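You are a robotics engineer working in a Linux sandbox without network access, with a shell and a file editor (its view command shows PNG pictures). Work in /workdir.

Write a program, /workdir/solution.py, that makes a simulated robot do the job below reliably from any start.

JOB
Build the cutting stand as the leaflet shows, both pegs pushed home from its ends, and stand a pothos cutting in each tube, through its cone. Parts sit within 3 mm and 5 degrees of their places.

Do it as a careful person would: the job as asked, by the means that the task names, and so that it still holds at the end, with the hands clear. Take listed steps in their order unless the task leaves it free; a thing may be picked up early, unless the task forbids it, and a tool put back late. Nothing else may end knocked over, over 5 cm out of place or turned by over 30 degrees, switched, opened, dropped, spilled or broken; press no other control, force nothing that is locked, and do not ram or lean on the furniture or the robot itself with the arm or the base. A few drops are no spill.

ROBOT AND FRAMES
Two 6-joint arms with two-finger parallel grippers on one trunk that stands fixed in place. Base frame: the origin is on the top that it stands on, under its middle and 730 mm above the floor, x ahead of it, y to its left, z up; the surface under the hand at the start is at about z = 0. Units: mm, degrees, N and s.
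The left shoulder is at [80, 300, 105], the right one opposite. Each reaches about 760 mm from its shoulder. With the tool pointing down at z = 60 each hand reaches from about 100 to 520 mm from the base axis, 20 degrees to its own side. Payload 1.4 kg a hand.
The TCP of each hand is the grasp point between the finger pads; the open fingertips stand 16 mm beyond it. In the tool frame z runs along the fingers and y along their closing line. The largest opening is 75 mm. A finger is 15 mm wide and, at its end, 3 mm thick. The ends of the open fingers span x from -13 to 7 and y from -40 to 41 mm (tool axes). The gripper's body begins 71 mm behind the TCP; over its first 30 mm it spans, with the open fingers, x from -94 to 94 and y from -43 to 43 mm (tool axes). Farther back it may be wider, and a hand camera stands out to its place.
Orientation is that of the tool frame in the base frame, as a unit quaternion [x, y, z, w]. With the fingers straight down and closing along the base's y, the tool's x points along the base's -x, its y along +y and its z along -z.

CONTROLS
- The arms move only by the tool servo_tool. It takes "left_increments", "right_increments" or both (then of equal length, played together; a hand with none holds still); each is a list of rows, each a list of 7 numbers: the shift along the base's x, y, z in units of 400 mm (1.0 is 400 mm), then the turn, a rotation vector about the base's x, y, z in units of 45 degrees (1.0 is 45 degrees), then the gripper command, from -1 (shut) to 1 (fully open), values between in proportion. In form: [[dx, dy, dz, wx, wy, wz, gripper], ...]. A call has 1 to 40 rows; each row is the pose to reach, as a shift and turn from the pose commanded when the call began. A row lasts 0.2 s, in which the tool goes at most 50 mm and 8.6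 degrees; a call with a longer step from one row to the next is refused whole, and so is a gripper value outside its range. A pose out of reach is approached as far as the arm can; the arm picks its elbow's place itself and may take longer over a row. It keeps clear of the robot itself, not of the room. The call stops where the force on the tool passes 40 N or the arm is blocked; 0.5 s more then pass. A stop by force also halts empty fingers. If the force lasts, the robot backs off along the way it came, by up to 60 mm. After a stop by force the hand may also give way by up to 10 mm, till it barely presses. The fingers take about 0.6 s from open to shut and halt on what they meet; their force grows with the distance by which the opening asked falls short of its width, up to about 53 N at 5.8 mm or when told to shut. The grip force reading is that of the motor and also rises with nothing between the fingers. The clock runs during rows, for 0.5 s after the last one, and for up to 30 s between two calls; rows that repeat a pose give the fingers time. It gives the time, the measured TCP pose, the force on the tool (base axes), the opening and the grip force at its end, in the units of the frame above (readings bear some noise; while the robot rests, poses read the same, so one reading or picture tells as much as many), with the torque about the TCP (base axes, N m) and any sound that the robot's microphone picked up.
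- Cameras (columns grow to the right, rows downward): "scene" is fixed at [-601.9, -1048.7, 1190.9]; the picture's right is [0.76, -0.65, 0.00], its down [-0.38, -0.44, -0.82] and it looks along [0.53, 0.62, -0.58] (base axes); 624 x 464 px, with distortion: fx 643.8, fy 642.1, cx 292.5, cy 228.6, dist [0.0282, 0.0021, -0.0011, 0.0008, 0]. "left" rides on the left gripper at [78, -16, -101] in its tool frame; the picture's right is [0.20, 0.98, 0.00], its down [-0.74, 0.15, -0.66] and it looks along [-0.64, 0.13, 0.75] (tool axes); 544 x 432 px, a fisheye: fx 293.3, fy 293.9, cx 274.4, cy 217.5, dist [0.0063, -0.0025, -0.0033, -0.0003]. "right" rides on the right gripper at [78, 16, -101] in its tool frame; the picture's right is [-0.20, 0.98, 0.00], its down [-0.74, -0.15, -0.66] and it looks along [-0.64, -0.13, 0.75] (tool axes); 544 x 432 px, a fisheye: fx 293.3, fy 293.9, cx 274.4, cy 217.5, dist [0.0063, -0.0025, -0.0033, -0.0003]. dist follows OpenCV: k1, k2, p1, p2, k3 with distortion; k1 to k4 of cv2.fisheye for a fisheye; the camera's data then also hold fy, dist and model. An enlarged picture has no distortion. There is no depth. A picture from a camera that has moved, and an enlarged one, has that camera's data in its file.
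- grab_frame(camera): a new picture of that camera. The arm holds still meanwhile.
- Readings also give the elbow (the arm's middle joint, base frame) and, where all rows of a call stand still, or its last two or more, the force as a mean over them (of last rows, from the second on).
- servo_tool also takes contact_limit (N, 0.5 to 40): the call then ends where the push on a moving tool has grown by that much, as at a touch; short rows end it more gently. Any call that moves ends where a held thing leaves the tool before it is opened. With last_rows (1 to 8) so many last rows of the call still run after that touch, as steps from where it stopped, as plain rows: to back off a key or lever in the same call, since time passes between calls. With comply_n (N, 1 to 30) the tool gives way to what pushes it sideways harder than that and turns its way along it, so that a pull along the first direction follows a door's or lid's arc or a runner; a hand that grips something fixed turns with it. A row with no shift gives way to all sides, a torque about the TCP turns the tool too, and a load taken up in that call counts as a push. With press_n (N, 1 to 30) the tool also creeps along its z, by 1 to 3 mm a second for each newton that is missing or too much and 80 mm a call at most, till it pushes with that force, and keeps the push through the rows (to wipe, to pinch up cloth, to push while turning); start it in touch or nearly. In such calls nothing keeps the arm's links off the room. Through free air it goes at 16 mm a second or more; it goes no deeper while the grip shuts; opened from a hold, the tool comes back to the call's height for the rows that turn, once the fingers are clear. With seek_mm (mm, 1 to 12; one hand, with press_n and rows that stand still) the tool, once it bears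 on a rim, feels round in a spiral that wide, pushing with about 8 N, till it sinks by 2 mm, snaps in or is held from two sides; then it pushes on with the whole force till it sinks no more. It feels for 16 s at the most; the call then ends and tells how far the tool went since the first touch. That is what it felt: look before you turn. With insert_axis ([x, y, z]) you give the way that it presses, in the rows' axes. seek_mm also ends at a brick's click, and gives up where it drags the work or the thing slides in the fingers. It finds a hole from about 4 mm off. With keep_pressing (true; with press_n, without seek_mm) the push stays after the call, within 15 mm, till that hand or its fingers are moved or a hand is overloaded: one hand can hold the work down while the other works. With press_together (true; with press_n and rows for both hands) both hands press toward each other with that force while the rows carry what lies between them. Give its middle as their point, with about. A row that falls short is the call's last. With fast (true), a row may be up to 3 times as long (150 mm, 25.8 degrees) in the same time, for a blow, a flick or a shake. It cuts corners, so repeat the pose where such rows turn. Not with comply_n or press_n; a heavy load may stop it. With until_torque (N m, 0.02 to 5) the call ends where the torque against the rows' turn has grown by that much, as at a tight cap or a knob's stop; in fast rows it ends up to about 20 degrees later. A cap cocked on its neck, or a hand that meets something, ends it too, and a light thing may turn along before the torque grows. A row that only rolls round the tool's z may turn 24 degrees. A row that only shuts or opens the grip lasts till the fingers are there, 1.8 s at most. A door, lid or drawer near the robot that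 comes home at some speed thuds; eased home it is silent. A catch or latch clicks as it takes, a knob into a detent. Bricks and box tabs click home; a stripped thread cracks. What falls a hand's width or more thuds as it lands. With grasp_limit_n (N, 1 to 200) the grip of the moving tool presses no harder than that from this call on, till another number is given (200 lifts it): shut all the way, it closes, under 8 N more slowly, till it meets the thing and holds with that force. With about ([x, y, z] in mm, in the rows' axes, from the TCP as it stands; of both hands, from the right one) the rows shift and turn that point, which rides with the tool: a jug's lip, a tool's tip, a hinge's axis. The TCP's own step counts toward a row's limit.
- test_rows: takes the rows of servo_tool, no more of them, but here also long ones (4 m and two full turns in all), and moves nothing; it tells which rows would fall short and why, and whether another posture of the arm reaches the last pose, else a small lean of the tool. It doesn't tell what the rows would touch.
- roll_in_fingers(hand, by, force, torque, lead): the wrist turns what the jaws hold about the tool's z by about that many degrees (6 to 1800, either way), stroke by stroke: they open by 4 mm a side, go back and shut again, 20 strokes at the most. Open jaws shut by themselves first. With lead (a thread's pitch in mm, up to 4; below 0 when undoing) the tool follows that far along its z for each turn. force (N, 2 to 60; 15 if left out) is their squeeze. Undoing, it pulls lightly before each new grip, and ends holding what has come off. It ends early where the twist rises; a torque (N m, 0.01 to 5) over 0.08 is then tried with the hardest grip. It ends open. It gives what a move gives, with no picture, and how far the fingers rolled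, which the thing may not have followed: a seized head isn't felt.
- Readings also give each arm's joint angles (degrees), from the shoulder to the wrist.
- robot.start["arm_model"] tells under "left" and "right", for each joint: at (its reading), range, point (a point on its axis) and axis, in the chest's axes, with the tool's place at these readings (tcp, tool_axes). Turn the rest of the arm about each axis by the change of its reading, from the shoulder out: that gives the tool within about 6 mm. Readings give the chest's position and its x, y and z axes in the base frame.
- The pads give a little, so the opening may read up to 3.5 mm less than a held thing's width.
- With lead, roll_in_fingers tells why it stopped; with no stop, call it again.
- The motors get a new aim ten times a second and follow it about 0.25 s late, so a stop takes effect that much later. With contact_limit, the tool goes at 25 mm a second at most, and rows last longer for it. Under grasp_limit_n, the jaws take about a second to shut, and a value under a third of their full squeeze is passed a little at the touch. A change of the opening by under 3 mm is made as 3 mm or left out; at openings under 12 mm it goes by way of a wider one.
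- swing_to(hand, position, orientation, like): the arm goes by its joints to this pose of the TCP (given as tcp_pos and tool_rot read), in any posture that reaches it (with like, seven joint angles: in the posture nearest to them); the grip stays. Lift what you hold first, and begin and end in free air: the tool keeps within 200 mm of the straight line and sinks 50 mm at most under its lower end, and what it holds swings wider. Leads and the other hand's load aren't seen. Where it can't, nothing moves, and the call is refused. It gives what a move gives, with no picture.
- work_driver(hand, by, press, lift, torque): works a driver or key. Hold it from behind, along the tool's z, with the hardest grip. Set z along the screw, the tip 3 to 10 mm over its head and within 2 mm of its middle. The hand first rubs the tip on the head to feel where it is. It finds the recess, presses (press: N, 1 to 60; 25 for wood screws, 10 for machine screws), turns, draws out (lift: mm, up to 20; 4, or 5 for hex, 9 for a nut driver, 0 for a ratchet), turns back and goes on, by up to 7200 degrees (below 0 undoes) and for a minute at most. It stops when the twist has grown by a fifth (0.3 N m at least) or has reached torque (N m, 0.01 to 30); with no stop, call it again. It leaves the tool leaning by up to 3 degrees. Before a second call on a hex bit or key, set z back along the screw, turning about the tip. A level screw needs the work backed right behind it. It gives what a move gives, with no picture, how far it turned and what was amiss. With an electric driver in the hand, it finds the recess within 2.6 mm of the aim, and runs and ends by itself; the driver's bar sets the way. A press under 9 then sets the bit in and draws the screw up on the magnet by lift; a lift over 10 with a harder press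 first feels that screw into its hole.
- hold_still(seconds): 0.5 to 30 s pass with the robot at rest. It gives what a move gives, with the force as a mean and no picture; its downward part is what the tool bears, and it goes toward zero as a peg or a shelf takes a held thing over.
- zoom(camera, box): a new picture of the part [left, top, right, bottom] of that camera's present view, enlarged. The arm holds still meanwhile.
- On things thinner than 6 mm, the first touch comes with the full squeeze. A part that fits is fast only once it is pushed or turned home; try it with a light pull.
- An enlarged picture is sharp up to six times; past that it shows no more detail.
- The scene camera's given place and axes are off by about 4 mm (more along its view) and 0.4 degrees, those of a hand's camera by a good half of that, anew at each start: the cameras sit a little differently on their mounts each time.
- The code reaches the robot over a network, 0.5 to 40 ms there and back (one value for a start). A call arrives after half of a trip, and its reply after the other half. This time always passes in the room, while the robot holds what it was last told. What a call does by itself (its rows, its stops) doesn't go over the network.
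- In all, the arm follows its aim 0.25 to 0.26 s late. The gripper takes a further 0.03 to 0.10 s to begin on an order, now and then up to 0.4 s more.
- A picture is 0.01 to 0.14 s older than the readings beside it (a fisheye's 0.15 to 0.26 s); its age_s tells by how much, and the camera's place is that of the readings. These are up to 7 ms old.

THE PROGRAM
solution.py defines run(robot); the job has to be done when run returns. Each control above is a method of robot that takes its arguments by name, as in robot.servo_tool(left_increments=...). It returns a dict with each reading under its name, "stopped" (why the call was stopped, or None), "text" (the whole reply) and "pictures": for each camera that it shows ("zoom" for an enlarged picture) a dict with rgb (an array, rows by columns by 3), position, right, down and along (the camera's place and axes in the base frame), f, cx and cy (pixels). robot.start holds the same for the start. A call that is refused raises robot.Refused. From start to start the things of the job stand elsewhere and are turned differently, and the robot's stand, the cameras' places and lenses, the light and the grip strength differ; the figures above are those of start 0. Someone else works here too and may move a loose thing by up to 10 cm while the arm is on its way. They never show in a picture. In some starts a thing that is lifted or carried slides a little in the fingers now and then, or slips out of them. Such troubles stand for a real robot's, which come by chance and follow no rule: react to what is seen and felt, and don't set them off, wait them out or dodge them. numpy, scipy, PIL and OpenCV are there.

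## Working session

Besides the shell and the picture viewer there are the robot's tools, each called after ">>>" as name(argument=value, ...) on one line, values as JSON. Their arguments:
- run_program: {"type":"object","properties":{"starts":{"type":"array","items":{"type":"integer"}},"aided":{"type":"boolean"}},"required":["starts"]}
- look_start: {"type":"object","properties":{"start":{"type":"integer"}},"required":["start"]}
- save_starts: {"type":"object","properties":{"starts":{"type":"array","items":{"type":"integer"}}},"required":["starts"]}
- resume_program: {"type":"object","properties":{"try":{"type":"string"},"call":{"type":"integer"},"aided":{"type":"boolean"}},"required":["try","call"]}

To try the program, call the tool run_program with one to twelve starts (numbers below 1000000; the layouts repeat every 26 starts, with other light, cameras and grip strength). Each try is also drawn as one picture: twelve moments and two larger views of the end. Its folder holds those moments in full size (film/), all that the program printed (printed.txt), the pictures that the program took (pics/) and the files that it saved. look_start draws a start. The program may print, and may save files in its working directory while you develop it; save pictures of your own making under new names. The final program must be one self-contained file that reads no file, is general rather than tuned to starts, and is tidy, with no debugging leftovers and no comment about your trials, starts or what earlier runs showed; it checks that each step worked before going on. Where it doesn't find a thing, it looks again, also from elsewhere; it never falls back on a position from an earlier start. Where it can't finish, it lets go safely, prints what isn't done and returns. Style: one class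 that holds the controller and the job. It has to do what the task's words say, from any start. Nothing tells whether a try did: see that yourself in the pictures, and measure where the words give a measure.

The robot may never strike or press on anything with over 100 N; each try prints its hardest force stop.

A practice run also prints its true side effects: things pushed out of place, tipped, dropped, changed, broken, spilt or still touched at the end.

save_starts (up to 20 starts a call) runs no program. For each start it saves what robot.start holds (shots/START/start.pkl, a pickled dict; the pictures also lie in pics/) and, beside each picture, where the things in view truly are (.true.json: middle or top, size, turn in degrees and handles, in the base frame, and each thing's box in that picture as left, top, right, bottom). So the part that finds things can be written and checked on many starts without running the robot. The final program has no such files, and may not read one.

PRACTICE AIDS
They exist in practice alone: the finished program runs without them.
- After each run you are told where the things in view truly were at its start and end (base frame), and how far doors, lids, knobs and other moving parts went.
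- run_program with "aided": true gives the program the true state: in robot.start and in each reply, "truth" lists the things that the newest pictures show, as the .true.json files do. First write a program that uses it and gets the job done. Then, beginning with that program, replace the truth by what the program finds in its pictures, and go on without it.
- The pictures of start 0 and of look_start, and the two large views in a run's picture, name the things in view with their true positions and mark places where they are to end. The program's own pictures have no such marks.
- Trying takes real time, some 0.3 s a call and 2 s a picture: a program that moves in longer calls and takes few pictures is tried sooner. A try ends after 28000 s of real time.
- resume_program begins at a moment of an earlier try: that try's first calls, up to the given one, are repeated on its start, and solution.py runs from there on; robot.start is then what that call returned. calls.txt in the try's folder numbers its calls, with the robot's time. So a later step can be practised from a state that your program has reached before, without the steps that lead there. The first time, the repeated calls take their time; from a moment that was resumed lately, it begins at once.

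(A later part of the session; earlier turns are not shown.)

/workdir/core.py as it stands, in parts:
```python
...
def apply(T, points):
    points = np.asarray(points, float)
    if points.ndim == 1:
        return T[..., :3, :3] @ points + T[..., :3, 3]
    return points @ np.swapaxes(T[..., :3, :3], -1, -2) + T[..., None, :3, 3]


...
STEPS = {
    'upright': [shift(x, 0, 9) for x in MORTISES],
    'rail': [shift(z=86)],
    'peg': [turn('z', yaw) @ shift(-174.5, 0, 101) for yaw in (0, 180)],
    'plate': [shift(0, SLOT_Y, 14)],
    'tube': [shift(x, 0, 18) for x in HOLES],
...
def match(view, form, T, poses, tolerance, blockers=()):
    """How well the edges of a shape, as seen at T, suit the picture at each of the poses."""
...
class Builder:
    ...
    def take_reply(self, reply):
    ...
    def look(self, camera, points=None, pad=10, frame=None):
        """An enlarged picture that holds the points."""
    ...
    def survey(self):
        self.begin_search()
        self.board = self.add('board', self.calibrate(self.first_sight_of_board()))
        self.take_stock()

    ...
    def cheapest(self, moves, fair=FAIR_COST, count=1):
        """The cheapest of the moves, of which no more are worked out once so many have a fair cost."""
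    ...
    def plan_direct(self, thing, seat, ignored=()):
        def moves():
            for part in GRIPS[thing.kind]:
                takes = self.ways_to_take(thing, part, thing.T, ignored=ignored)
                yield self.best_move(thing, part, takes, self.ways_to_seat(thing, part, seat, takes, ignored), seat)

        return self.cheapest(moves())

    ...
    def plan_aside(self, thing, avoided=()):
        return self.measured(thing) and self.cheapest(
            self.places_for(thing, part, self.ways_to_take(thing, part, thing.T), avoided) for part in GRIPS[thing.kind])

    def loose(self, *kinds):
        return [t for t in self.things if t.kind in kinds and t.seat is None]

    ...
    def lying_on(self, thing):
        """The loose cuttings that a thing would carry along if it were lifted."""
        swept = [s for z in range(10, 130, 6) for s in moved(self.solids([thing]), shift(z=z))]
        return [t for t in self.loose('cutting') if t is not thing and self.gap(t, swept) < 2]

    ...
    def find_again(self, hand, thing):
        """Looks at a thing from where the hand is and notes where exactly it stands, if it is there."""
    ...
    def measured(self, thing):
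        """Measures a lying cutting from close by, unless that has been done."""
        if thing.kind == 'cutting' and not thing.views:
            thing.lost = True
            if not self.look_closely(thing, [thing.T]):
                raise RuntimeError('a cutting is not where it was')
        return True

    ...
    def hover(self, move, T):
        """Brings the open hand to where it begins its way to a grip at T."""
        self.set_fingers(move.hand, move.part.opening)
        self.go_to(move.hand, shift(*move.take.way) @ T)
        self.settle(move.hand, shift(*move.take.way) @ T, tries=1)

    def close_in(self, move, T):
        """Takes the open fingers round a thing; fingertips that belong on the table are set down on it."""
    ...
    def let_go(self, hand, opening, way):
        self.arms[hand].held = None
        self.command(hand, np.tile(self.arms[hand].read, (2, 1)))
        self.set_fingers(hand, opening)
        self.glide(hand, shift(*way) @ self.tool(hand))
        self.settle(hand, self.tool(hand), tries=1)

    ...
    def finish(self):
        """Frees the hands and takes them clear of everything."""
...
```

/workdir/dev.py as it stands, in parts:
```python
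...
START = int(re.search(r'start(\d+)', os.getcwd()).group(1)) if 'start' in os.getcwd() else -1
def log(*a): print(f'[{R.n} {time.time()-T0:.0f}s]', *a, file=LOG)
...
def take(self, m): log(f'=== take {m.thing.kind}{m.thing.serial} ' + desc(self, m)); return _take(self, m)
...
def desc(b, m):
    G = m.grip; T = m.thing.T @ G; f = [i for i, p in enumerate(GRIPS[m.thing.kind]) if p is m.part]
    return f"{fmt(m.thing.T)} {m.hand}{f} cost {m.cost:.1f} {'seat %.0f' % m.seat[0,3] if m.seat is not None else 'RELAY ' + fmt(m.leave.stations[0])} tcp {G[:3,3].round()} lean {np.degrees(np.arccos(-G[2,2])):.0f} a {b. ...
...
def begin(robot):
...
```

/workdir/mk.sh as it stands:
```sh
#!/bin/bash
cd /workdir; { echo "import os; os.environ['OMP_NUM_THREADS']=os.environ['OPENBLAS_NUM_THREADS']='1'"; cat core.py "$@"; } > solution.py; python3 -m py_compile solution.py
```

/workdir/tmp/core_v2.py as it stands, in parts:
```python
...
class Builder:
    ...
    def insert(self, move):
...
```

View /workdir/runs/028_start111/film.png

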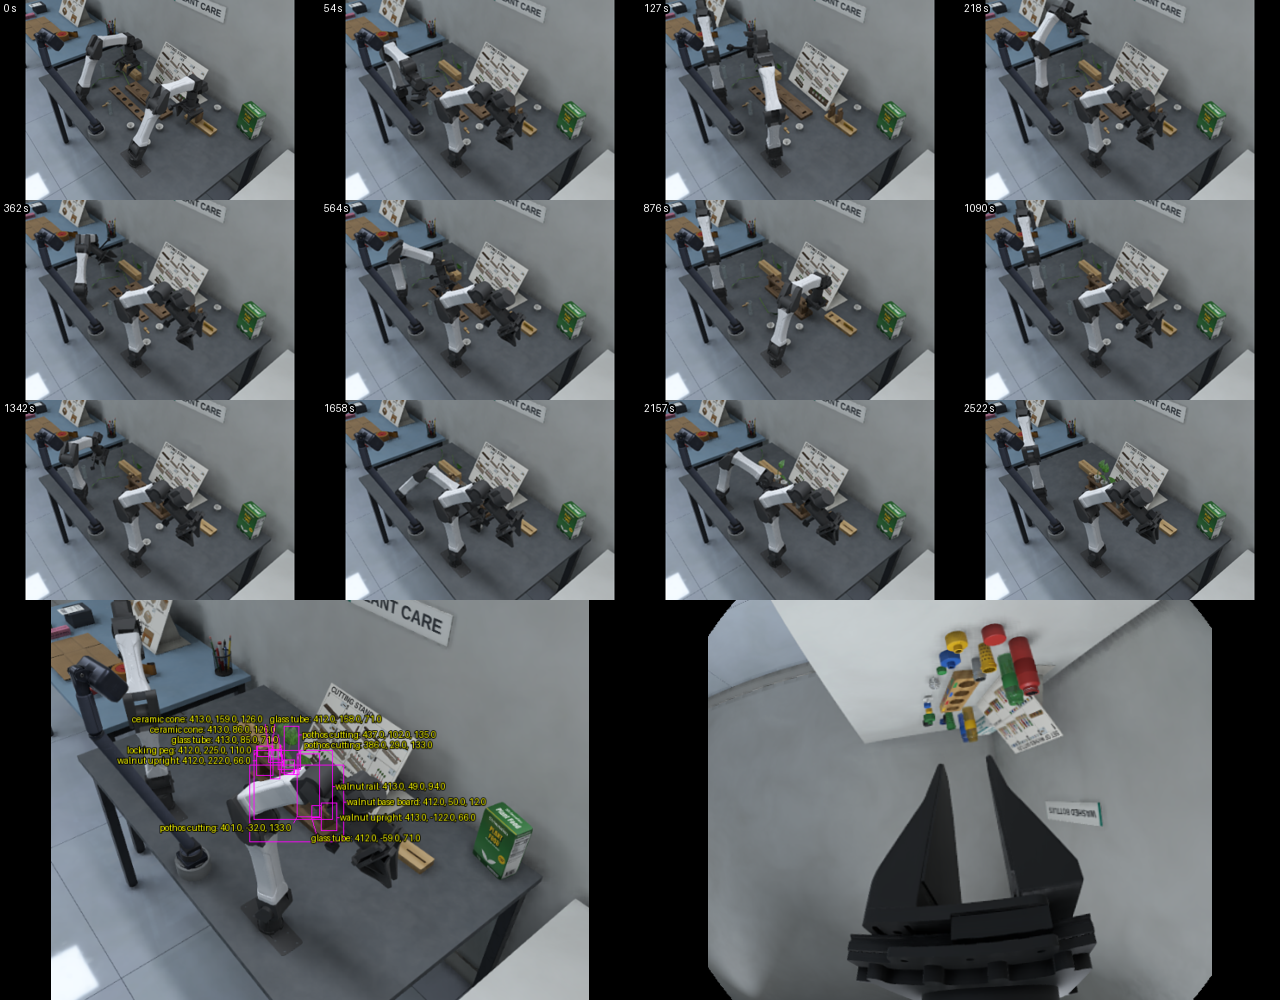

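```bash
cd /workdir; grep -h REPLY runs/028_start10[48]/log.txt runs/028_start112/log.txt | cut -c1-260 | head -20; cat dev_c.py; for s in 78 81 82 83 85 86 87 90 92; do echo "# $s"; grep -E "set_fingers" runs/027_start$s/log.txt | grep -v -E " (22|15) -> " | cut -c1-100; done
```

```text
SET = [(3.5, 200), (2.5, 200), (1.5, 200), (0, 200), (0, 5), (0, 10), (0, 20), (2.5, 6), (3.0, 200)]
def run(robot):
    b = begin(robot); b.survey(); b.searching = False
    ask, limit = SET[STARTS.index(START)]
    print('ask', ask, 'limit', limit)
    cmd = Builder.command
    def command(self, hand, aims, **o):
        try: cmd(self, hand, aims, **o)
        except RuntimeError as x:
            if 'left the tool' not in str(x): raise
            log('=== ALARM', rd(hand)); aims = np.asarray(aims)
            i = abs(aims - self.arms[hand].read).max(1).argmin()
            if abs(aims[-1] - self.arms[hand].read).max() > 2: command(self, hand, aims[i:], **o)
    Builder.command = command
    Builder.lose = lambda self, hand: None
    def rd(h): return f"{b.arms[h].opening}/{b.reply[h + '_finger_force']}"
    for h in SIDE:
        out = []
        for k in range(2):
            b.set_fingers(h, 22); b.set_fingers(h, ask, grasp_limit_n=limit); out.append(rd(h)); b.set_fingers(h, ask); out.append(rd(h))
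        b.set_fingers(h, 75); log('=== free', h, out)
    done = 0
    for t in sorted(b.loose('cutting'), key=lambda t: t.T[0, 3]):
        try:
            if b.lying_on(t): continue
            b.measured(t)
            m = b.cheapest(b.plan_direct(t, s) for s in STEPS['cutting'][1:3]) or b.plan_aside(t)
            if not m: log('=== no move'); continue
            h, arm = m.hand, b.arms[m.hand]
            log('=== take', t.serial, desc(b, m))
            b.hover(m, t.T @ m.grip); b.find_again(h, t); b.close_in(m, t.T @ m.grip)
            b.set_fingers(h, ask, grasp_limit_n=limit); out = [rd(h)]
            b.set_fingers(h, ask); out.append(rd(h))
            off = untwist(inverse(b.tool(h)) @ t.T @ m.grip) * (1, 0, 1, 0, 1, 0)
            arm.held, arm.move, arm.grip = t, m, twist(off) @ inverse(m.grip)
            t.host, t.views = None, None
            b.glide(h, m.take.stations[-1] @ inverse(m.take.stations[0]) @ b.tool(h)); out.append(rd(h))
            out.append(b.check_grip(h))
            if m.seat is not None:
                try: b.sight_seat(m); out.append('seen')
                except RuntimeError as x: out.append(str(x))
                out.append(rd(h))
                g = arm.grip; b.settle(h, b.tool(h), 0, tries=2); out.append(rd(h))
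                try: b.sight_seat(m); out.append(str(untwist(inverse(g) @ arm.grip)))
                except RuntimeError as x: out.append(str(x))
                arm.move = Record(**{**vars(m), 'leave': m.take, 'turn': np.eye(4), 'seat': None})
            b.set_down(arm.move); t.lost = False
            log('=== result', out); print(t.serial, t.T[:2, 3].round(), out[:4]); done += 1
            if done == 3: break
        except RuntimeError as x:
            log('=== TROUBLE', x); print(x); t.lost = False
            if any(a.held for a in b.arms.values()): break
    b.finish()
STARTS = [78, 81, 82, 83, 85, 86, 87, 90, 92]
# 78
[177 433s] set_fingers left 3.5 -> 4.1 force 0.0
[178 434s] set_fingers left 3.5 -> 4.1 force 0.1
[180 436s] set_fingers left 3.5 -> 4.3 force 0.0
[181 436s] set_fingers left 3.5 -> 4.3 force 0.1
[182 437s] set_fingers left 75 -> 74.5 force 0.0
[184 439s] set_fingers right 3.5 -> 4.1 force 0.1
[185 440s] set_fingers right 3.5 -> 4.1 force 0.1
[187 442s] set_fingers right 3.5 -> 4.3 force 0.0
[188 442s] set_fingers right 3.5 -> 4.3 force 0.0
[189 443s] set_fingers right 75 -> 74.8 force 0.0
[212 481s] set_fingers left 3.5 -> 4.6 force 6.6
[213 482s] set_fingers left 3.5 -> 4.3 force 5.7
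[277 636s] set_fingers left 3.5 -> 4.1 force 7.8
[278 637s] set_fingers left 3.5 -> 3.8 force 6.8
[346 801s] set_fingers left 3.5 -> 2.6 force 48.4
[347 803s] set_fingers left 3.5 -> 2.0 force 44.2
# 81
[177 437s] set_fingers left 2.5 -> 1.9 force 0.0
[178 437s] set_fingers left 2.5 -> 1.9 force 0.1
[180 439s] set_fingers left 2.5 -> 1.7 force 0.2
[181 440s] set_fingers left 2.5 -> 1.7 force 0.1
[182 441s] set_fingers left 75 -> 75.0 force 0.0
[184 443s] set_fingers right 2.5 -> 2.3 force 0.1
[185 443s] set_fingers right 2.5 -> 2.3 force 0.1
[187 445s] set_fingers right 2.5 -> 2.5 force 0.0
[188 446s] set_fingers right 2.5 -> 2.5 force 0.0
[189 447s] set_fingers right 75 -> 75.0 force 0.0
[213 489s] set_fingers left 2.5 -> 1.5 force 55.3
[214 490s] set_fingers left 2.5 -> 1.1 force 55.0
[280 650s] set_fingers right 2.5 -> 3.4 force 11.7
[281 651s] set_fingers right 2.5 -> 3.4 force 11.7
[351 832s] set_fingers right 2.5 -> 3.6 force 12.1
[352 833s] set_fingers right 2.5 -> 3.6 force 12.2
# 82
[181 429s] set_fingers left 1.5 -> 1.9 force 0.0
[182 429s] set_fingers left 1.5 -> 1.9 force 0.1
[184 431s] set_fingers left 1.5 -> 1.7 force 0.1
[185 432s] set_fingers left 1.5 -> 1.7 force 0.0
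[186 433s] set_fingers left 75 -> 75.0 force 0.1
[188 434s] set_fingers right 1.5 -> 1.3 force 0.0
[189 435s] set_fingers right 1.5 -> 1.3 force 0.0
[191 437s] set_fingers right 1.5 -> 2.3 force 0.1
[192 437s] set_fingers right 1.5 -> 2.3 force 0.1
[193 438s] set_fingers right 75 -> 75.0 force 0.0
[218 481s] set_fingers left 1.5 -> 3.1 force 17.7
[219 482s] set_fingers left 1.5 -> 3.1 force 18.2
[283 638s] set_fingers left 1.5 -> 3.4 force 17.3
[284 639s] set_fingers left 1.5 -> 3.4 force 16.6
[347 802s] set_fingers right 1.5 -> 3.4 force 17.6
[348 803s] set_fingers right 1.5 -> 3.4 force 17.6
# 83
[184 435s] set_fingers left 0 -> 0.0 force 42.7
[185 436s] set_fingers left 0 -> 0.0 force 42.9
[187 438s] set_fingers left 0 -> 0.0 force 43.4
[188 438s] set_fingers left 0 -> 0.0 force 43.1
[189 439s] set_fingers left 75 -> 74.6 force 0.0
[191 441s] set_fingers right 0 -> 0.0 force 42.9
[192 442s] set_fingers right 0 -> 0.0 force 42.6
[194 443s] set_fingers right 0 -> 0.0 force 43.0
[195 444s] set_fingers right 0 -> 0.0 force 43.1
[196 445s] set_fingers right 75 -> 74.9 force 0.0
[219 488s] set_fingers left 0 -> 2.3 force 55.9
[220 490s] set_fingers left 0 -> 1.7 force 56.1
[282 653s] set_fingers left 0 -> 1.7 force 55.8
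[283 654s] set_fingers left 0 -> 1.0 force 56.4
[348 816s] set_fingers left 0 -> 1.7 force 55.8
[349 818s] set_fingers left 0 -> 1.3 force 55.6
# 85
[176 408s] set_fingers left 0 -> 0.0 force 0.0
[177 408s] set_fingers left 0 -> 0.0 force 0.0
[179 410s] set_fingers left 0 -> 0.4 force 0.0
[180 411s] set_fingers left 0 -> 0.4 force 0.0
[181 412s] set_fingers left 75 -> 74.9 force 0.0
[183 414s] set_fingers right 0 -> 0.8 force 0.1
[184 415s] set_fingers right 0 -> 0.8 force 0.1
[186 417s] set_fingers right 0 -> 0.0 force 0.1
[187 418s] set_fingers right 0 -> 0.0 force 0.1
[188 419s] set_fingers right 75 -> 74.5 force 0.3
[213 466s] set_fingers left 0 -> 3.8 force 7.5
[214 467s] set_fingers left 0 -> 3.8 force 8.3
[278 617s] set_fingers left 0 -> 3.4 force 18.7
[279 618s] set_fingers left 0 -> 3.0 force 18.0
[345 794s] set_fingers left 0 -> 3.8 force 6.8
[346 795s] set_fingers left 0 -> 4.2 force 6.9
# 86
[186 447s] set_fingers left 0 -> 0.0 force 36.3
[187 447s] set_fingers left 0 -> 0.0 force 36.0
[189 449s] set_fingers left 0 -> 0.0 force 34.9
[190 450s] set_fingers left 0 -> 0.0 force 34.7
[191 451s] set_fingers left 75 -> 74.6 force 0.0
[193 453s] set_fingers right 0 -> 0.0 force 36.2
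[194 454s] set_fingers right 0 -> 0.0 force 36.5
[196 456s] set_fingers right 0 -> 0.0 force 34.1
[197 456s] set_fingers right 0 -> 0.0 force 33.9
[198 457s] set_fingers right 75 -> 75.0 force 0.1
[222 496s] set_fingers left 0 -> 3.6 force 13.5
[223 497s] set_fingers left 0 -> 3.8 force 12.6
[291 677s] set_fingers left 0 -> 3.6 force 12.4
[292 678s] set_fingers left 0 -> 3.6 force 12.3
[358 865s] set_fingers left 0 -> 3.6 force 11.8
[359 867s] set_fingers left 0 -> 3.6 force 11.9
# 87
[176 429s] set_fingers left 0 -> 0.0 force 33.2
[177 429s] set_fingers left 0 -> 0.0 force 32.7
[179 431s] set_fingers left 0 -> 0.0 force 28.7
[180 432s] set_fingers left 0 -> 0.0 force 28.6
[181 433s] set_fingers left 75 -> 74.6 force 0.1
[183 435s] set_fingers right 0 -> 0.0 force 25.3
[184 436s] set_fingers right 0 -> 0.0 force 25.5
[186 438s] set_fingers right 0 -> 0.0 force 14.5
[187 439s] set_fingers right 0 -> 0.0 force 14.6
[188 440s] set_fingers right 75 -> 74.9 force 0.0
[215 489s] set_fingers right 0 -> 3.4 force 20.1
[216 490s] set_fingers right 0 -> 3.4 force 19.7
[282 659s] set_fingers left 0 -> 3.1 force 19.5
[283 660s] set_fingers left 0 -> 3.1 force 19.5
[353 832s] set_fingers left 0 -> 3.6 force 19.0
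[354 833s] set_fingers left 0 -> 3.6 force 19.0
# 90
[177 434s] set_fingers left 2.5 -> 2.1 force 0.1
[178 434s] set_fingers left 2.5 -> 2.1 force 0.0
[180 436s] set_fingers left 2.5 -> 2.1 force 0.0
[181 437s] set_fingers left 2.5 -> 2.1 force 0.0
[182 438s] set_fingers left 75 -> 74.5 force 0.0
[184 441s] set_fingers right 2.5 -> 2.1 force 0.0
[185 441s] set_fingers right 2.5 -> 2.1 force 0.0
[187 444s] set_fingers right 2.5 -> 2.1 force 0.1
[188 444s] set_fingers right 2.5 -> 2.1 force 0.1
[189 445s] set_fingers right 75 -> 74.3 force 0.0
[215 493s] set_fingers left 2.5 -> 1.8 force 56.1
[216 494s] set_fingers left 2.5 -> 1.2 force 56.7
[282 669s] set_fingers right 2.5 -> 2.1 force 46.8
[283 671s] set_fingers right 2.5 -> 1.6 force 44.2
[352 855s] set_fingers left 2.5 -> 3.9 force 8.8
[353 856s] set_fingers left 2.5 -> 3.9 force 8.6
# 92
[175 422s] set_fingers left 3.0 -> 3.2 force 0.1
[176 423s] set_fingers left 3.0 -> 3.2 force 0.1
[178 425s] set_fingers left 3.0 -> 2.0 force 0.0
[179 426s] set_fingers left 3.0 -> 2.0 force 0.0
[180 426s] set_fingers left 75 -> 74.6 force 0.1
[182 428s] set_fingers right 3.0 -> 2.2 force 0.1
[183 429s] set_fingers right 3.0 -> 2.2 force 0.2
[185 431s] set_fingers right 3.0 -> 2.8 force 0.0
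[186 432s] set_fingers right 3.0 -> 2.8 force 0.1
[187 433s] set_fingers right 75 -> 75.0 force 0.0
[212 477s] set_fingers left 3.0 -> 3.6 force 5.4
[213 478s] set_fingers left 3.0 -> 3.6 force 5.0
[282 646s] set_fingers left 3.0 -> 2.4 force 45.8
[283 648s] set_fingers left 3.0 -> 1.6 force 43.1
[353 826s] set_fingers left 3.0 -> 4.4 force 7.0
[354 827s] set_fingers left 3.0 -> 4.2 force 6.3
```

```bash
cd /workdir; ls runs/028_start104 | grep -v -E "^(v|k)[0-9]" ; sed -n 775,830p runs/028_start104/calls.txt | cut -c1-200; for s in 104 108 112 111 113 115 109; do echo $s $(grep -E "set_fingers (left|right) 0 -> 13" runs/028_start$s/log.txt | awk '{print $NF}') $(grep -E "set_fingers (left|right) 0 -> (28|29|42|41)" runs/028_start$s/log.txt | awk '{print $NF}'); done
```

```text
calls.txt
film
film.png
log.txt
map.png
pics
printed.txt
solution.py
survey.pkl
775 1871.8 s servo_tool
776 1875.7 s servo_tool
777 1878.6 s servo_tool
778 1880.5 s servo_tool
779 1880.6 s zoom
780 1887.5 s servo_tool
781 1891.5 s servo_tool
782 1897.4 s servo_tool
783 1898.4 s hold_still
784 1898.5 s zoom
785 1902.5 s servo_tool
786 1903.5 s hold_still
787 1903.6 s zoom
788 1912.2 s servo_tool
789 1913.8 s servo_tool
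790 1914.8 s hold_still
791 1914.8 s zoom
792 1925.8 s servo_tool
793 1927.7 s servo_tool
794 1928.9 s servo_tool
795 1932.8 s servo_tool
796 1939.0 s servo_tool
797 1941.1 s servo_tool
798 1942.9 s servo_tool
799 1943.8 s servo_tool
800 1945.3 s servo_tool
801 1947.7 s servo_tool
802 1951.7 s servo_tool
803 1952.7 s hold_still
804 1954.2 s servo_tool
805 1962.3 s servo_tool
806 1963.3 s hold_still
807 1963.3 s zoom
808 1967.6 s servo_tool
809 1968.6 s hold_still
810 1968.6 s zoom
811 1977.3 s servo_tool
812 1978.9 s servo_tool
813 1979.9 s hold_still
814 1980.0 s zoom
815 1982.4 s servo_tool
816 1983.4 s hold_still
817 1983.4 s zoom
818 1989.0 s hold_still
819 1997.5 s servo_tool
820 1998.5 s hold_still
821 1998.5 s zoom
822 2000.7 s servo_tool
823 2001.8 s hold_still
824 2001.8 s zoom
825 2005.0 s servo_tool
826 2006.0 s hold_still
827 2006.0 s zoom
828 2011.0 s servo_tool
829 2012.0 s hold_still
830 2012.1 s zoom
104 52.9 25.2 26.2 26.3 26.1 26.0 26.2 20.8 25.6
108 59.2 60.0 21.2 22.0 21.8 19.9 22.2 22.1 22.1
112 59.0 59.0 20.9 22.0 21.5 22.5 22.2 22.7 22.4 22.5
111 51.5 51.8 24.7 24.4 25.4 25.2 25.1 25.2 25.5
113 50.9 51.3 24.0 23.3 23.4 24.8 24.7 24.0 24.9 24.9
115 54.3 54.1 21.3 20.8 21.1 20.5 21.2 20.9 26.3 21.4
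109 55.8 56.0 20.4 21.5 20.9
```

```bash
cd /workdir; for s in 78 81 90 92 85 82; do echo "# $s"; grep -E "=== take|set_fingers (left|right) [0-9.]+ ->|settle" runs/027_start$s/log.txt | awk '/=== take/{t=$0} /settle/{s=$0} /set_fingers/{ if (t!="" && $5<5) {print substr(t,1,170); print "    " substr(s,1,90); print "    " $0; t=""} }'; done; grep -h -E "set_fingers (left|right) 4.5" runs/02[3-6]_*/log.txt | awk '{printf "%s/%s ", $7, $9}'
```

```text
# 78
[202 465s] === take 23 (45.8,468.8,2.7 yaw -14.2 tilt 83.9) left[0] cost 4.0 seat -36 tcp [ -4.   0. 142.] lean 90 a [ 40. -14. 140.  51.   4.  56.]
    [211 480s] settle True [-0.1 -0.1 -0.2] rot [ 0.1 -0.   0. ]
    [212 481s] set_fingers left 3.5 -> 4.6 force 6.6
[268 621s] === take 22 (288.6,153.6,7.5 yaw -29.5 tilt 81.2) left[0] cost 6.5 seat -36 tcp [  8. -11. 142.] lean 90 a [  4.  -8. 133.  39.  -2. -65.]
    [276 634s] settle True [-0.2 -0.1  0.2] rot [ 0.1 -0.   0.1]
    [277 636s] set_fingers left 3.5 -> 4.1 force 7.8
[334 780s] === take 20 (350.4,497.7,2.7 yaw 118.7 tilt 84.5) left[0] cost 6.1 seat -36 tcp [ -7.   3. 142.] lean 90 a [ 51.  48.  62.  60.  11. -22.]
    [345 800s] settle True [ 0.1 -0.4  0.2] rot [-0.   0.  -0.1]
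    [346 801s] set_fingers left 3.5 -> 2.6 force 48.4
# 81
[202 469s] === take 23 (75.1,109.2,6.2 yaw 90.4 tilt 91.2) left[0] cost 5.1 seat -36 tcp [-11.   8. 142.] lean 90 a [-44.   8. 121.  52.   1. -42.]
    [211 485s] settle True [-0.3 -0.4  0. ] rot [-0.1  0.1 -0.1]
    [213 489s] set_fingers left 2.5 -> 1.5 force 55.3
[267 626s] === take 20 (273.2,-173.6,4.4 yaw 163.1 tilt 90.6) right[0] cost 5.6 seat -36 tcp [ -9.  10. 142.] lean 90 a [ 48.  35.  86.  61.  -1. -24.]
    [278 648s] settle True [ 0.2 -0.6 -0.4] rot [-0.1  0.1  0.1]
    [280 650s] set_fingers right 2.5 -> 3.4 force 11.7
[337 804s] === take 22 (451.4,-10.0,2.8 yaw 152.6 tilt 84.8) right[0] cost 6.3 seat -36 tcp [ -7.   9. 142.] lean 90 a [ 61.  55.  61.  33.  32. -41.]
    [349 828s] settle True [-0.2  0.4  0.8] rot [ 0.2 -0.1  0. ]
    [351 832s] set_fingers right 2.5 -> 3.6 force 12.1
# 90
[204 472s] === take 22 (405.1,190.9,3.6 yaw 161.6 tilt 84.8) left[0] cost 3.7 seat -36 tcp [ -4.   0. 142.] lean 90 a [   9.    7.  122.   53.   -5. -107.]
    [214 491s] settle True [ 0.5 -0.5 -0.3] rot [ 0.1 -0.  -0.2]
    [215 493s] set_fingers left 2.5 -> 1.8 force 56.1
[272 646s] === take 21 (443.2,185.3,4.5 yaw -128.1 tilt 84.8) right[0] cost 7.2 seat -36 tcp [ -7.  13. 151.] lean 60 a [ 50.  29. 124. -32. -20.  68.]
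    [281 668s] settle True [-0.5 -0.2  0.8] rot [-0.   0.1  0.1]
    [282 669s] set_fingers right 2.5 -> 2.1 force 46.8
[340 833s] === take 23 (525.1,61.9,4.2 yaw 90.1 tilt 85.6) left[0] cost 6.1 seat -36 tcp [ -5.  12. 142.] lean 90 a [ -1.  60.  63.  12.  45. -50.]
    [350 852s] settle True [-0.1  0.4  0. ] rot [-0.  0. -0.]
    [352 855s] set_fingers left 2.5 -> 3.9 force 8.8
# 92
[201 456s] === take 22 (325.5,435.8,4.3 yaw -132.7 tilt 84.9) left[0] cost 4.2 seat -36 tcp [ -4.  -0. 142.] lean 90 a [  63.    4.  127.   65.   -2. -105.]
    [210 473s] settle True [ 0.  -0.5 -0.2] rot [ 0.  -0.1 -0. ]
    [212 477s] set_fingers left 3.0 -> 3.6 force 5.4
[270 625s] === take 21 (412.8,432.6,3.3 yaw 145.3 tilt 85.1) left[0] cost 4.6 seat -36 tcp [ -4.   1. 142.] lean 90 a [ 39.  50.  57.  70.  -4. -45.]
    [281 645s] settle False [0.1 0.  1.2] rot [-0.1  0.1 -0. ]
    [282 646s] set_fingers left 3.0 -> 2.4 force 45.8
[340 804s] === take 23 (471.8,227.7,26.2 yaw -59.1 tilt 86.4) left[0] cost 5.6 seat -36 tcp [ -4.   0. 130.] lean 90 a [ 12.  59.  48.  56.  42. -20.]
    [352 825s] settle False [-0.7 -0.5 -2.9] rot [-0.1  0.3  0. ]
    [353 826s] set_fingers left 3.0 -> 4.4 force 7.0
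# 85
[201 443s] === take 21 (388.6,236.8,25.9 yaw -13.0 tilt 85.8) left[0] cost 3.3 seat -36 tcp [ -4.  -2. 142.] lean 90 a [ 19.  18. 105.  43.   6. -54.]
    [212 464s] settle True [-0.1  0.3  0.8] rot [-0.  -0.   0.1]
    [213 466s] set_fingers left 0 -> 3.8 force 7.5
[269 603s] === take 23 (408.2,397.2,3.1 yaw 89.8 tilt 79.9) left[0] cost 4.3 seat -36 tcp [ -5.  -2. 145.] lean 60 a [ 24. -18. 143.  32.   1.  40.]
    [277 615s] settle True [-0.5 -0.6 -0.4] rot [-0.2  0.2 -0. ]
    [278 617s] set_fingers left 0 -> 3.4 force 18.7
[334 771s] === take 22 (437.5,511.0,5.0 yaw 75.1 tilt 84.7) left[0] cost 6.1 RELAY (265.4,568.7,6.4 yaw -18.5 tilt 83.0) tcp [ -5.   2. 139.] lean 120 a [34. 49. 64. 32. 
    [344 792s] settle True [-0.  -0.3  0.7] rot [ 0.1  0.1 -0.1]
    [345 794s] set_fingers left 0 -> 3.8 force 6.8
# 82
[207 461s] === take 21 (234.8,346.0,3.2 yaw -28.5 tilt 84.4) left[0] cost 2.9 seat -36 tcp [ -4.   0. 142.] lean 90 a [-13.  12. 116.  48.   3.  30.]
    [217 479s] settle False [ 1.5 -0.2  0.6] rot [-0.  -0.3  0. ]
    [218 481s] set_fingers left 1.5 -> 3.1 force 17.7
[274 622s] === take 20 (247.0,167.7,3.6 yaw 147.1 tilt 84.7) left[0] cost 3.1 seat -36 tcp [ -4.   0. 142.] lean 90 a [ 12. -21. 146.  57.  -6. -91.]
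    [282 635s] settle True [0.4 0.2 0.2] rot [ 0.2 -0.2  0.2]
    [283 638s] set_fingers left 1.5 -> 3.4 force 17.3
[336 781s] === take 23 (483.3,66.4,2.7 yaw 58.0 tilt 78.8) right[0] cost 3.3 seat -36 tcp [ -4.  -0. 142.] lean 90 a [ 59.  34.  97.   3.  -0. -73.]
    [346 801s] settle True [ 0.5  0.4 -0. ] rot [ 0. -0.  0.]
    [347 802s] set_fingers right 1.5 -> 3.4 force 17.6
5.0/3.9 4.3/3.4 4.1/4.1 4.9/1.5 4.8/2.2 4.8/1.9 4.5/0.0 5.4/1.7 5.1/0.1 4.2/3.6 4.8/0.5 4.8/0.0 4.0/0.0 4.5/0.1 4.9/3.2 4.5/3.0 
```

```bash
cd /workdir; cat > tmp/fd.py <<'EOF'
import re,sys,glob
for d in sys.argv[1:]:
    T={int(l.split()[0]):float(l.split()[1]) for l in open(d+'/calls.txt') if l[0].isdigit()}
    out=[]
    for l in open(d+'/log.txt'):
        m=re.match(r'\[(\d+) .*set_fingers (\w+) ([\d.]+) -> ([\d.]+) force ([\d.]+)',l)
        if m and float(m[3])<5 and float(m[4])<7:
            n=int(m[1]); out.append(f'{m[3]}>{m[4]}/{m[5]} ({T[n]-T[n-1]:.1f}s)')
    print(d[-12:],' '.join(out))
EOF
head -3 runs/027_start78/calls.txt; python3 tmp/fd.py runs/027_* runs/028_* runs/026_*
```

```text
1 2.8 s servo_tool
2 5.3 s servo_tool
3 9.6 s servo_tool
/027_start78 3.5>4.1/0.0 (1.6s) 3.5>4.1/0.1 (1.4s) 3.5>4.3/0.0 (1.6s) 3.5>4.3/0.1 (1.3s) 3.5>4.1/0.1 (1.6s) 3.5>4.1/0.1 (1.3s) 3.5>4.3/0.0 (1.5s) 3.5>4.3/0.0 (1.4s) 3.5>4.6/6.6 (1.6s) 3.5>4.3/5.7 (1.3s) 3.5>4.1/7.8 (1.5s) 3.5>3.8/6.8 (1.4s) 3.5>2.6/48.4 (1.1s) 3.5>2.0/44.2 (1.4s)
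/027_start81 2.5>1.9/0.0 (1.5s) 2.5>1.9/0.1 (1.4s) 2.5>1.7/0.2 (1.5s) 2.5>1.7/0.1 (1.3s) 2.5>2.3/0.1 (1.6s) 2.5>2.3/0.1 (1.3s) 2.5>2.5/0.0 (1.5s) 2.5>2.5/0.0 (1.3s) 2.5>1.5/55.3 (2.2s) 2.5>1.1/55.0 (1.3s) 2.5>3.4/11.7 (1.7s) 2.5>3.4/11.7 (1.3s) 2.5>3.6/12.1 (1.7s) 2.5>3.6/12.2 (1.3s)
/027_start82 1.5>1.9/0.0 (1.6s) 1.5>1.9/0.1 (1.3s) 1.5>1.7/0.1 (1.5s) 1.5>1.7/0.0 (1.3s) 1.5>1.3/0.0 (1.5s) 1.5>1.3/0.0 (1.4s) 1.5>2.3/0.1 (1.6s) 1.5>2.3/0.1 (1.3s) 1.5>3.1/17.7 (2.1s) 1.5>3.1/18.2 (1.3s) 1.5>3.4/17.3 (2.2s) 1.5>3.4/16.6 (1.3s) 1.5>3.4/17.6 (1.8s) 1.5>3.4/17.6 (1.3s)
/027_start83 0>0.0/42.7 (1.5s) 0>0.0/42.9 (1.3s) 0>0.0/43.4 (1.6s) 0>0.0/43.1 (1.3s) 0>0.0/42.9 (1.5s) 0>0.0/42.6 (1.3s) 0>0.0/43.0 (1.5s) 0>0.0/43.1 (1.3s) 0>2.3/55.9 (1.5s) 0>1.7/56.1 (1.3s) 0>1.7/55.8 (1.6s) 0>1.0/56.4 (1.3s) 0>1.7/55.8 (1.5s) 0>1.3/55.6 (1.3s)
/027_start85 0>0.0/0.0 (2.3s) 0>0.0/0.0 (1.4s) 0>0.4/0.0 (2.3s) 0>0.4/0.0 (1.3s) 0>0.8/0.1 (2.3s) 0>0.8/0.1 (1.3s) 0>0.0/0.1 (2.3s) 0>0.0/0.1 (1.3s) 0>3.8/7.5 (2.3s) 0>3.8/8.3 (1.3s) 0>3.4/18.7 (2.3s) 0>3.0/18.0 (1.3s) 0>3.8/6.8 (2.3s) 0>4.2/6.9 (1.3s)
/027_start86 0>0.0/36.3 (2.2s) 0>0.0/36.0 (1.3s) 0>0.0/34.9 (2.1s) 0>0.0/34.7 (1.4s) 0>0.0/36.2 (2.1s) 0>0.0/36.5 (1.3s) 0>0.0/34.1 (2.3s) 0>0.0/33.9 (1.4s) 0>3.6/13.5 (2.5s) 0>3.8/12.6 (1.4s) 0>3.6/12.4 (2.3s) 0>3.6/12.3 (1.4s) 0>3.6/11.8 (2.4s) 0>3.6/11.9 (1.3s)
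/027_start87 0>0.0/33.2 (2.0s) 0>0.0/32.7 (1.3s) 0>0.0/28.7 (2.2s) 0>0.0/28.6 (1.3s) 0>0.0/25.3 (2.3s) 0>0.0/25.5 (1.3s) 0>0.0/14.5 (2.1s) 0>0.0/14.6 (1.3s) 0>3.4/20.1 (2.2s) 0>3.4/19.7 (1.3s) 0>3.1/19.5 (2.2s) 0>3.1/19.5 (1.3s) 0>3.6/19.0 (2.1s) 0>3.6/19.0 (1.4s)
/027_start90 2.5>2.1/0.1 (2.3s) 2.5>2.1/0.0 (1.3s) 2.5>2.1/0.0 (2.3s) 2.5>2.1/0.0 (1.3s) 2.5>2.1/0.0 (2.4s) 2.5>2.1/0.0 (1.3s) 2.5>2.1/0.1 (2.4s) 2.5>2.1/0.1 (1.3s) 2.5>1.8/56.1 (2.5s) 2.5>1.2/56.7 (1.3s) 2.5>2.1/46.8 (2.3s) 2.5>1.6/44.2 (1.3s) 2.5>3.9/8.8 (2.9s) 2.5>3.9/8.6 (1.3s)
/027_start92 3.0>3.2/0.1 (1.5s) 3.0>3.2/0.1 (1.4s) 3.0>2.0/0.0 (1.6s) 3.0>2.0/0.0 (1.3s) 3.0>2.2/0.1 (1.8s) 3.0>2.2/0.2 (1.3s) 3.0>2.8/0.0 (1.5s) 3.0>2.8/0.1 (1.4s) 3.0>3.6/5.4 (2.1s) 3.0>3.6/5.0 (1.3s) 3.0>2.4/45.8 (1.3s) 3.0>1.6/43.1 (1.4s) 3.0>4.4/7.0 (1.5s) 3.0>4.2/6.3 (1.4s)
028_start104 0>3.4/8.2 (2.9s) 0>4.2/7.8 (2.1s) 0>3.4/7.7 (2.9s) 0>3.4/8.0 (2.9s)
028_start105 
028_start107 
028_start108 0>0.0/21.3 (2.0s) 0>3.6/9.8 (2.3s) 0>3.9/8.8 (2.3s) 0>3.1/19.2 (2.3s) 0>3.2/8.9 (2.8s) 0>3.6/8.5 (2.3s)
028_start109 0>0.0/0.0 (1.7s)
028_start111 0>3.6/7.5 (1.9s) 0>3.8/6.9 (2.5s) 0>3.5/7.4 (2.3s) 0>3.4/8.5 (2.9s) 0>4.0/6.7 (2.3s) 0>4.0/7.7 (2.1s)
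028_start112 0>3.5/9.1 (1.9s) 0>3.2/6.6 (2.9s) 0>3.8/8.4 (2.3s) 0>4.3/4.8 (2.4s) 0>4.3/8.3 (2.4s)
028_start113 0>3.5/17.6 (2.3s) 0>4.2/5.7 (2.2s) 0>3.8/7.9 (2.3s) 0>4.2/5.7 (2.9s) 0>1.0/0.0 (2.3s) 0>0.0/30.5 (2.1s) 0>3.2/16.4 (2.3s)
028_start115 0>4.0/8.0 (2.4s) 0>4.4/7.0 (2.4s) 0>3.4/8.3 (2.8s)
/026_start53 
/026_start55 
/026_start56 4.5>4.3/3.4 (1.5s) 4.5>4.1/4.1 (1.7s) 4.5>4.9/1.5 (1.5s)
/026_start59 4.5>4.8/2.2 (1.6s) 4.5>4.8/1.9 (1.7s) 4.5>4.5/0.0 (1.6s) 4.5>5.4/1.7 (1.6s) 4.5>5.1/0.1 (2.0s) 4.5>4.2/3.6 (1.7s) 4.5>4.8/0.5 (6.2s)
/026_start60 4.5>4.8/0.0 (1.3s) 4.5>4.0/0.0 (1.6s) 4.5>4.5/0.1 (1.5s) 0>0.0/41.1 (1.8s) 0>0.0/44.1 (1.9s) 0>0.0/43.5 (1.7s) 0>0.0/41.0 (1.7s) 0>0.0/45.0 (1.7s) 0>0.0/42.6 (1.9s)
/026_start61 4.5>4.9/3.2 (1.5s) 4.5>4.5/3.0 (1.5s)
```

```bash
cd /workdir
cat > dev_c.py <<'EOF'
STARTS = [104, 108, 112, 111, 113, 130, 134, 138, 131]
PROT = {'L5': [(22, 5), (0, 5)], 'L3': [(22, 3), (0, 3)], 'P4': [(22, 200), (4.0, 200)], 'P8-3.5': [(22, 200), (8, 200), (3.5, 200)],
        'P1.5': [(22, 200), (1.5, 200)], 'L9': [(22, 9), (0, 9)]}
PLAN = [('L5', 'P4', 'P8-3.5'), ('L3', 'P4', 'P1.5'), ('L5', 'P8-3.5', 'L9'), ('L9', 'L3', 'P1.5'), ('L5', 'P4', 'P1.5'),
        ('L3', 'P8-3.5', 'L9'), ('L5', 'P4', 'P8-3.5'), ('L3', 'P1.5', 'L9'), ('L5', 'L3', 'P8-3.5')]
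def run(robot):
    b = begin(robot); b.survey(); b.searching = False
    plan = list(PLAN[STARTS.index(START)]); plan.insert(2, 'mix')
    out = open('grips.txt', 'w', buffering=1); rng = np.random.default_rng(START)
    def ask(h, a, limit, moving=False):
        t = R.t; b.arms[h].asked = a; g = 2 * a / 75 - 1
        rows = [[0, 0, (0.3 * (k % 2 == 0) / 400) * moving, 0, 0, 0, g] for k in range(4)]
        b.take_reply(b.robot.servo_tool(**{h + '_increments': rows}, grasp_limit_n=limit))
        return f"{a:.1f} {limit} {int(moving)} {b.arms[h].opening} {b.reply[h + '_finger_force']} {R.t - t:.1f} {int(bool(b.reply['stopped']))}"
    for t in sorted(b.loose('cutting'), key=lambda t: t.T[0, 3]):
        try:
            if b.lying_on(t): continue
            b.measured(t)
            m = b.cheapest(b.plan_direct(t, s) for s in STEPS['cutting'][1:3]) or b.plan_aside(t)
            if not m: log('=== no move'); continue
            h, arm = m.hand, b.arms[m.hand]; name = plan.pop(0)
            log('=== take', t.serial, name, desc(b, m))
            b.hover(m, t.T @ m.grip); b.find_again(h, t); b.close_in(m, t.T @ m.grip)
            forces = []
            for k in range(90 if name == 'mix' else 12):
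                if name == 'mix':
                    limit = int(rng.choice([200, 200, 7])); s = float(rng.choice([22, 15, 12, 9, 7.5]))
                    r = [ask(h, s, limit), ask(h, float(rng.uniform(1, 4.6)), limit, rng.random() < 0.35)]
                else: r = [ask(h, *p) for p in PROT[name]]
                print(name, ' | '.join(r), file=out); forces.append(round(b.reply[h + '_finger_force']))
            ask(h, 22, 200); b.let_go(h, 22, m.take.way)
            print(name, apply(t.T, (0, 25, 112))[:2].round(), forces if name != 'mix' else '')
        except RuntimeError as x:
            log('=== TROUBLE', x); print(x); t.lost = False
    b.finish()
EOF
./mk.sh dev.py dev_c.py
```

```text
(no output)
```

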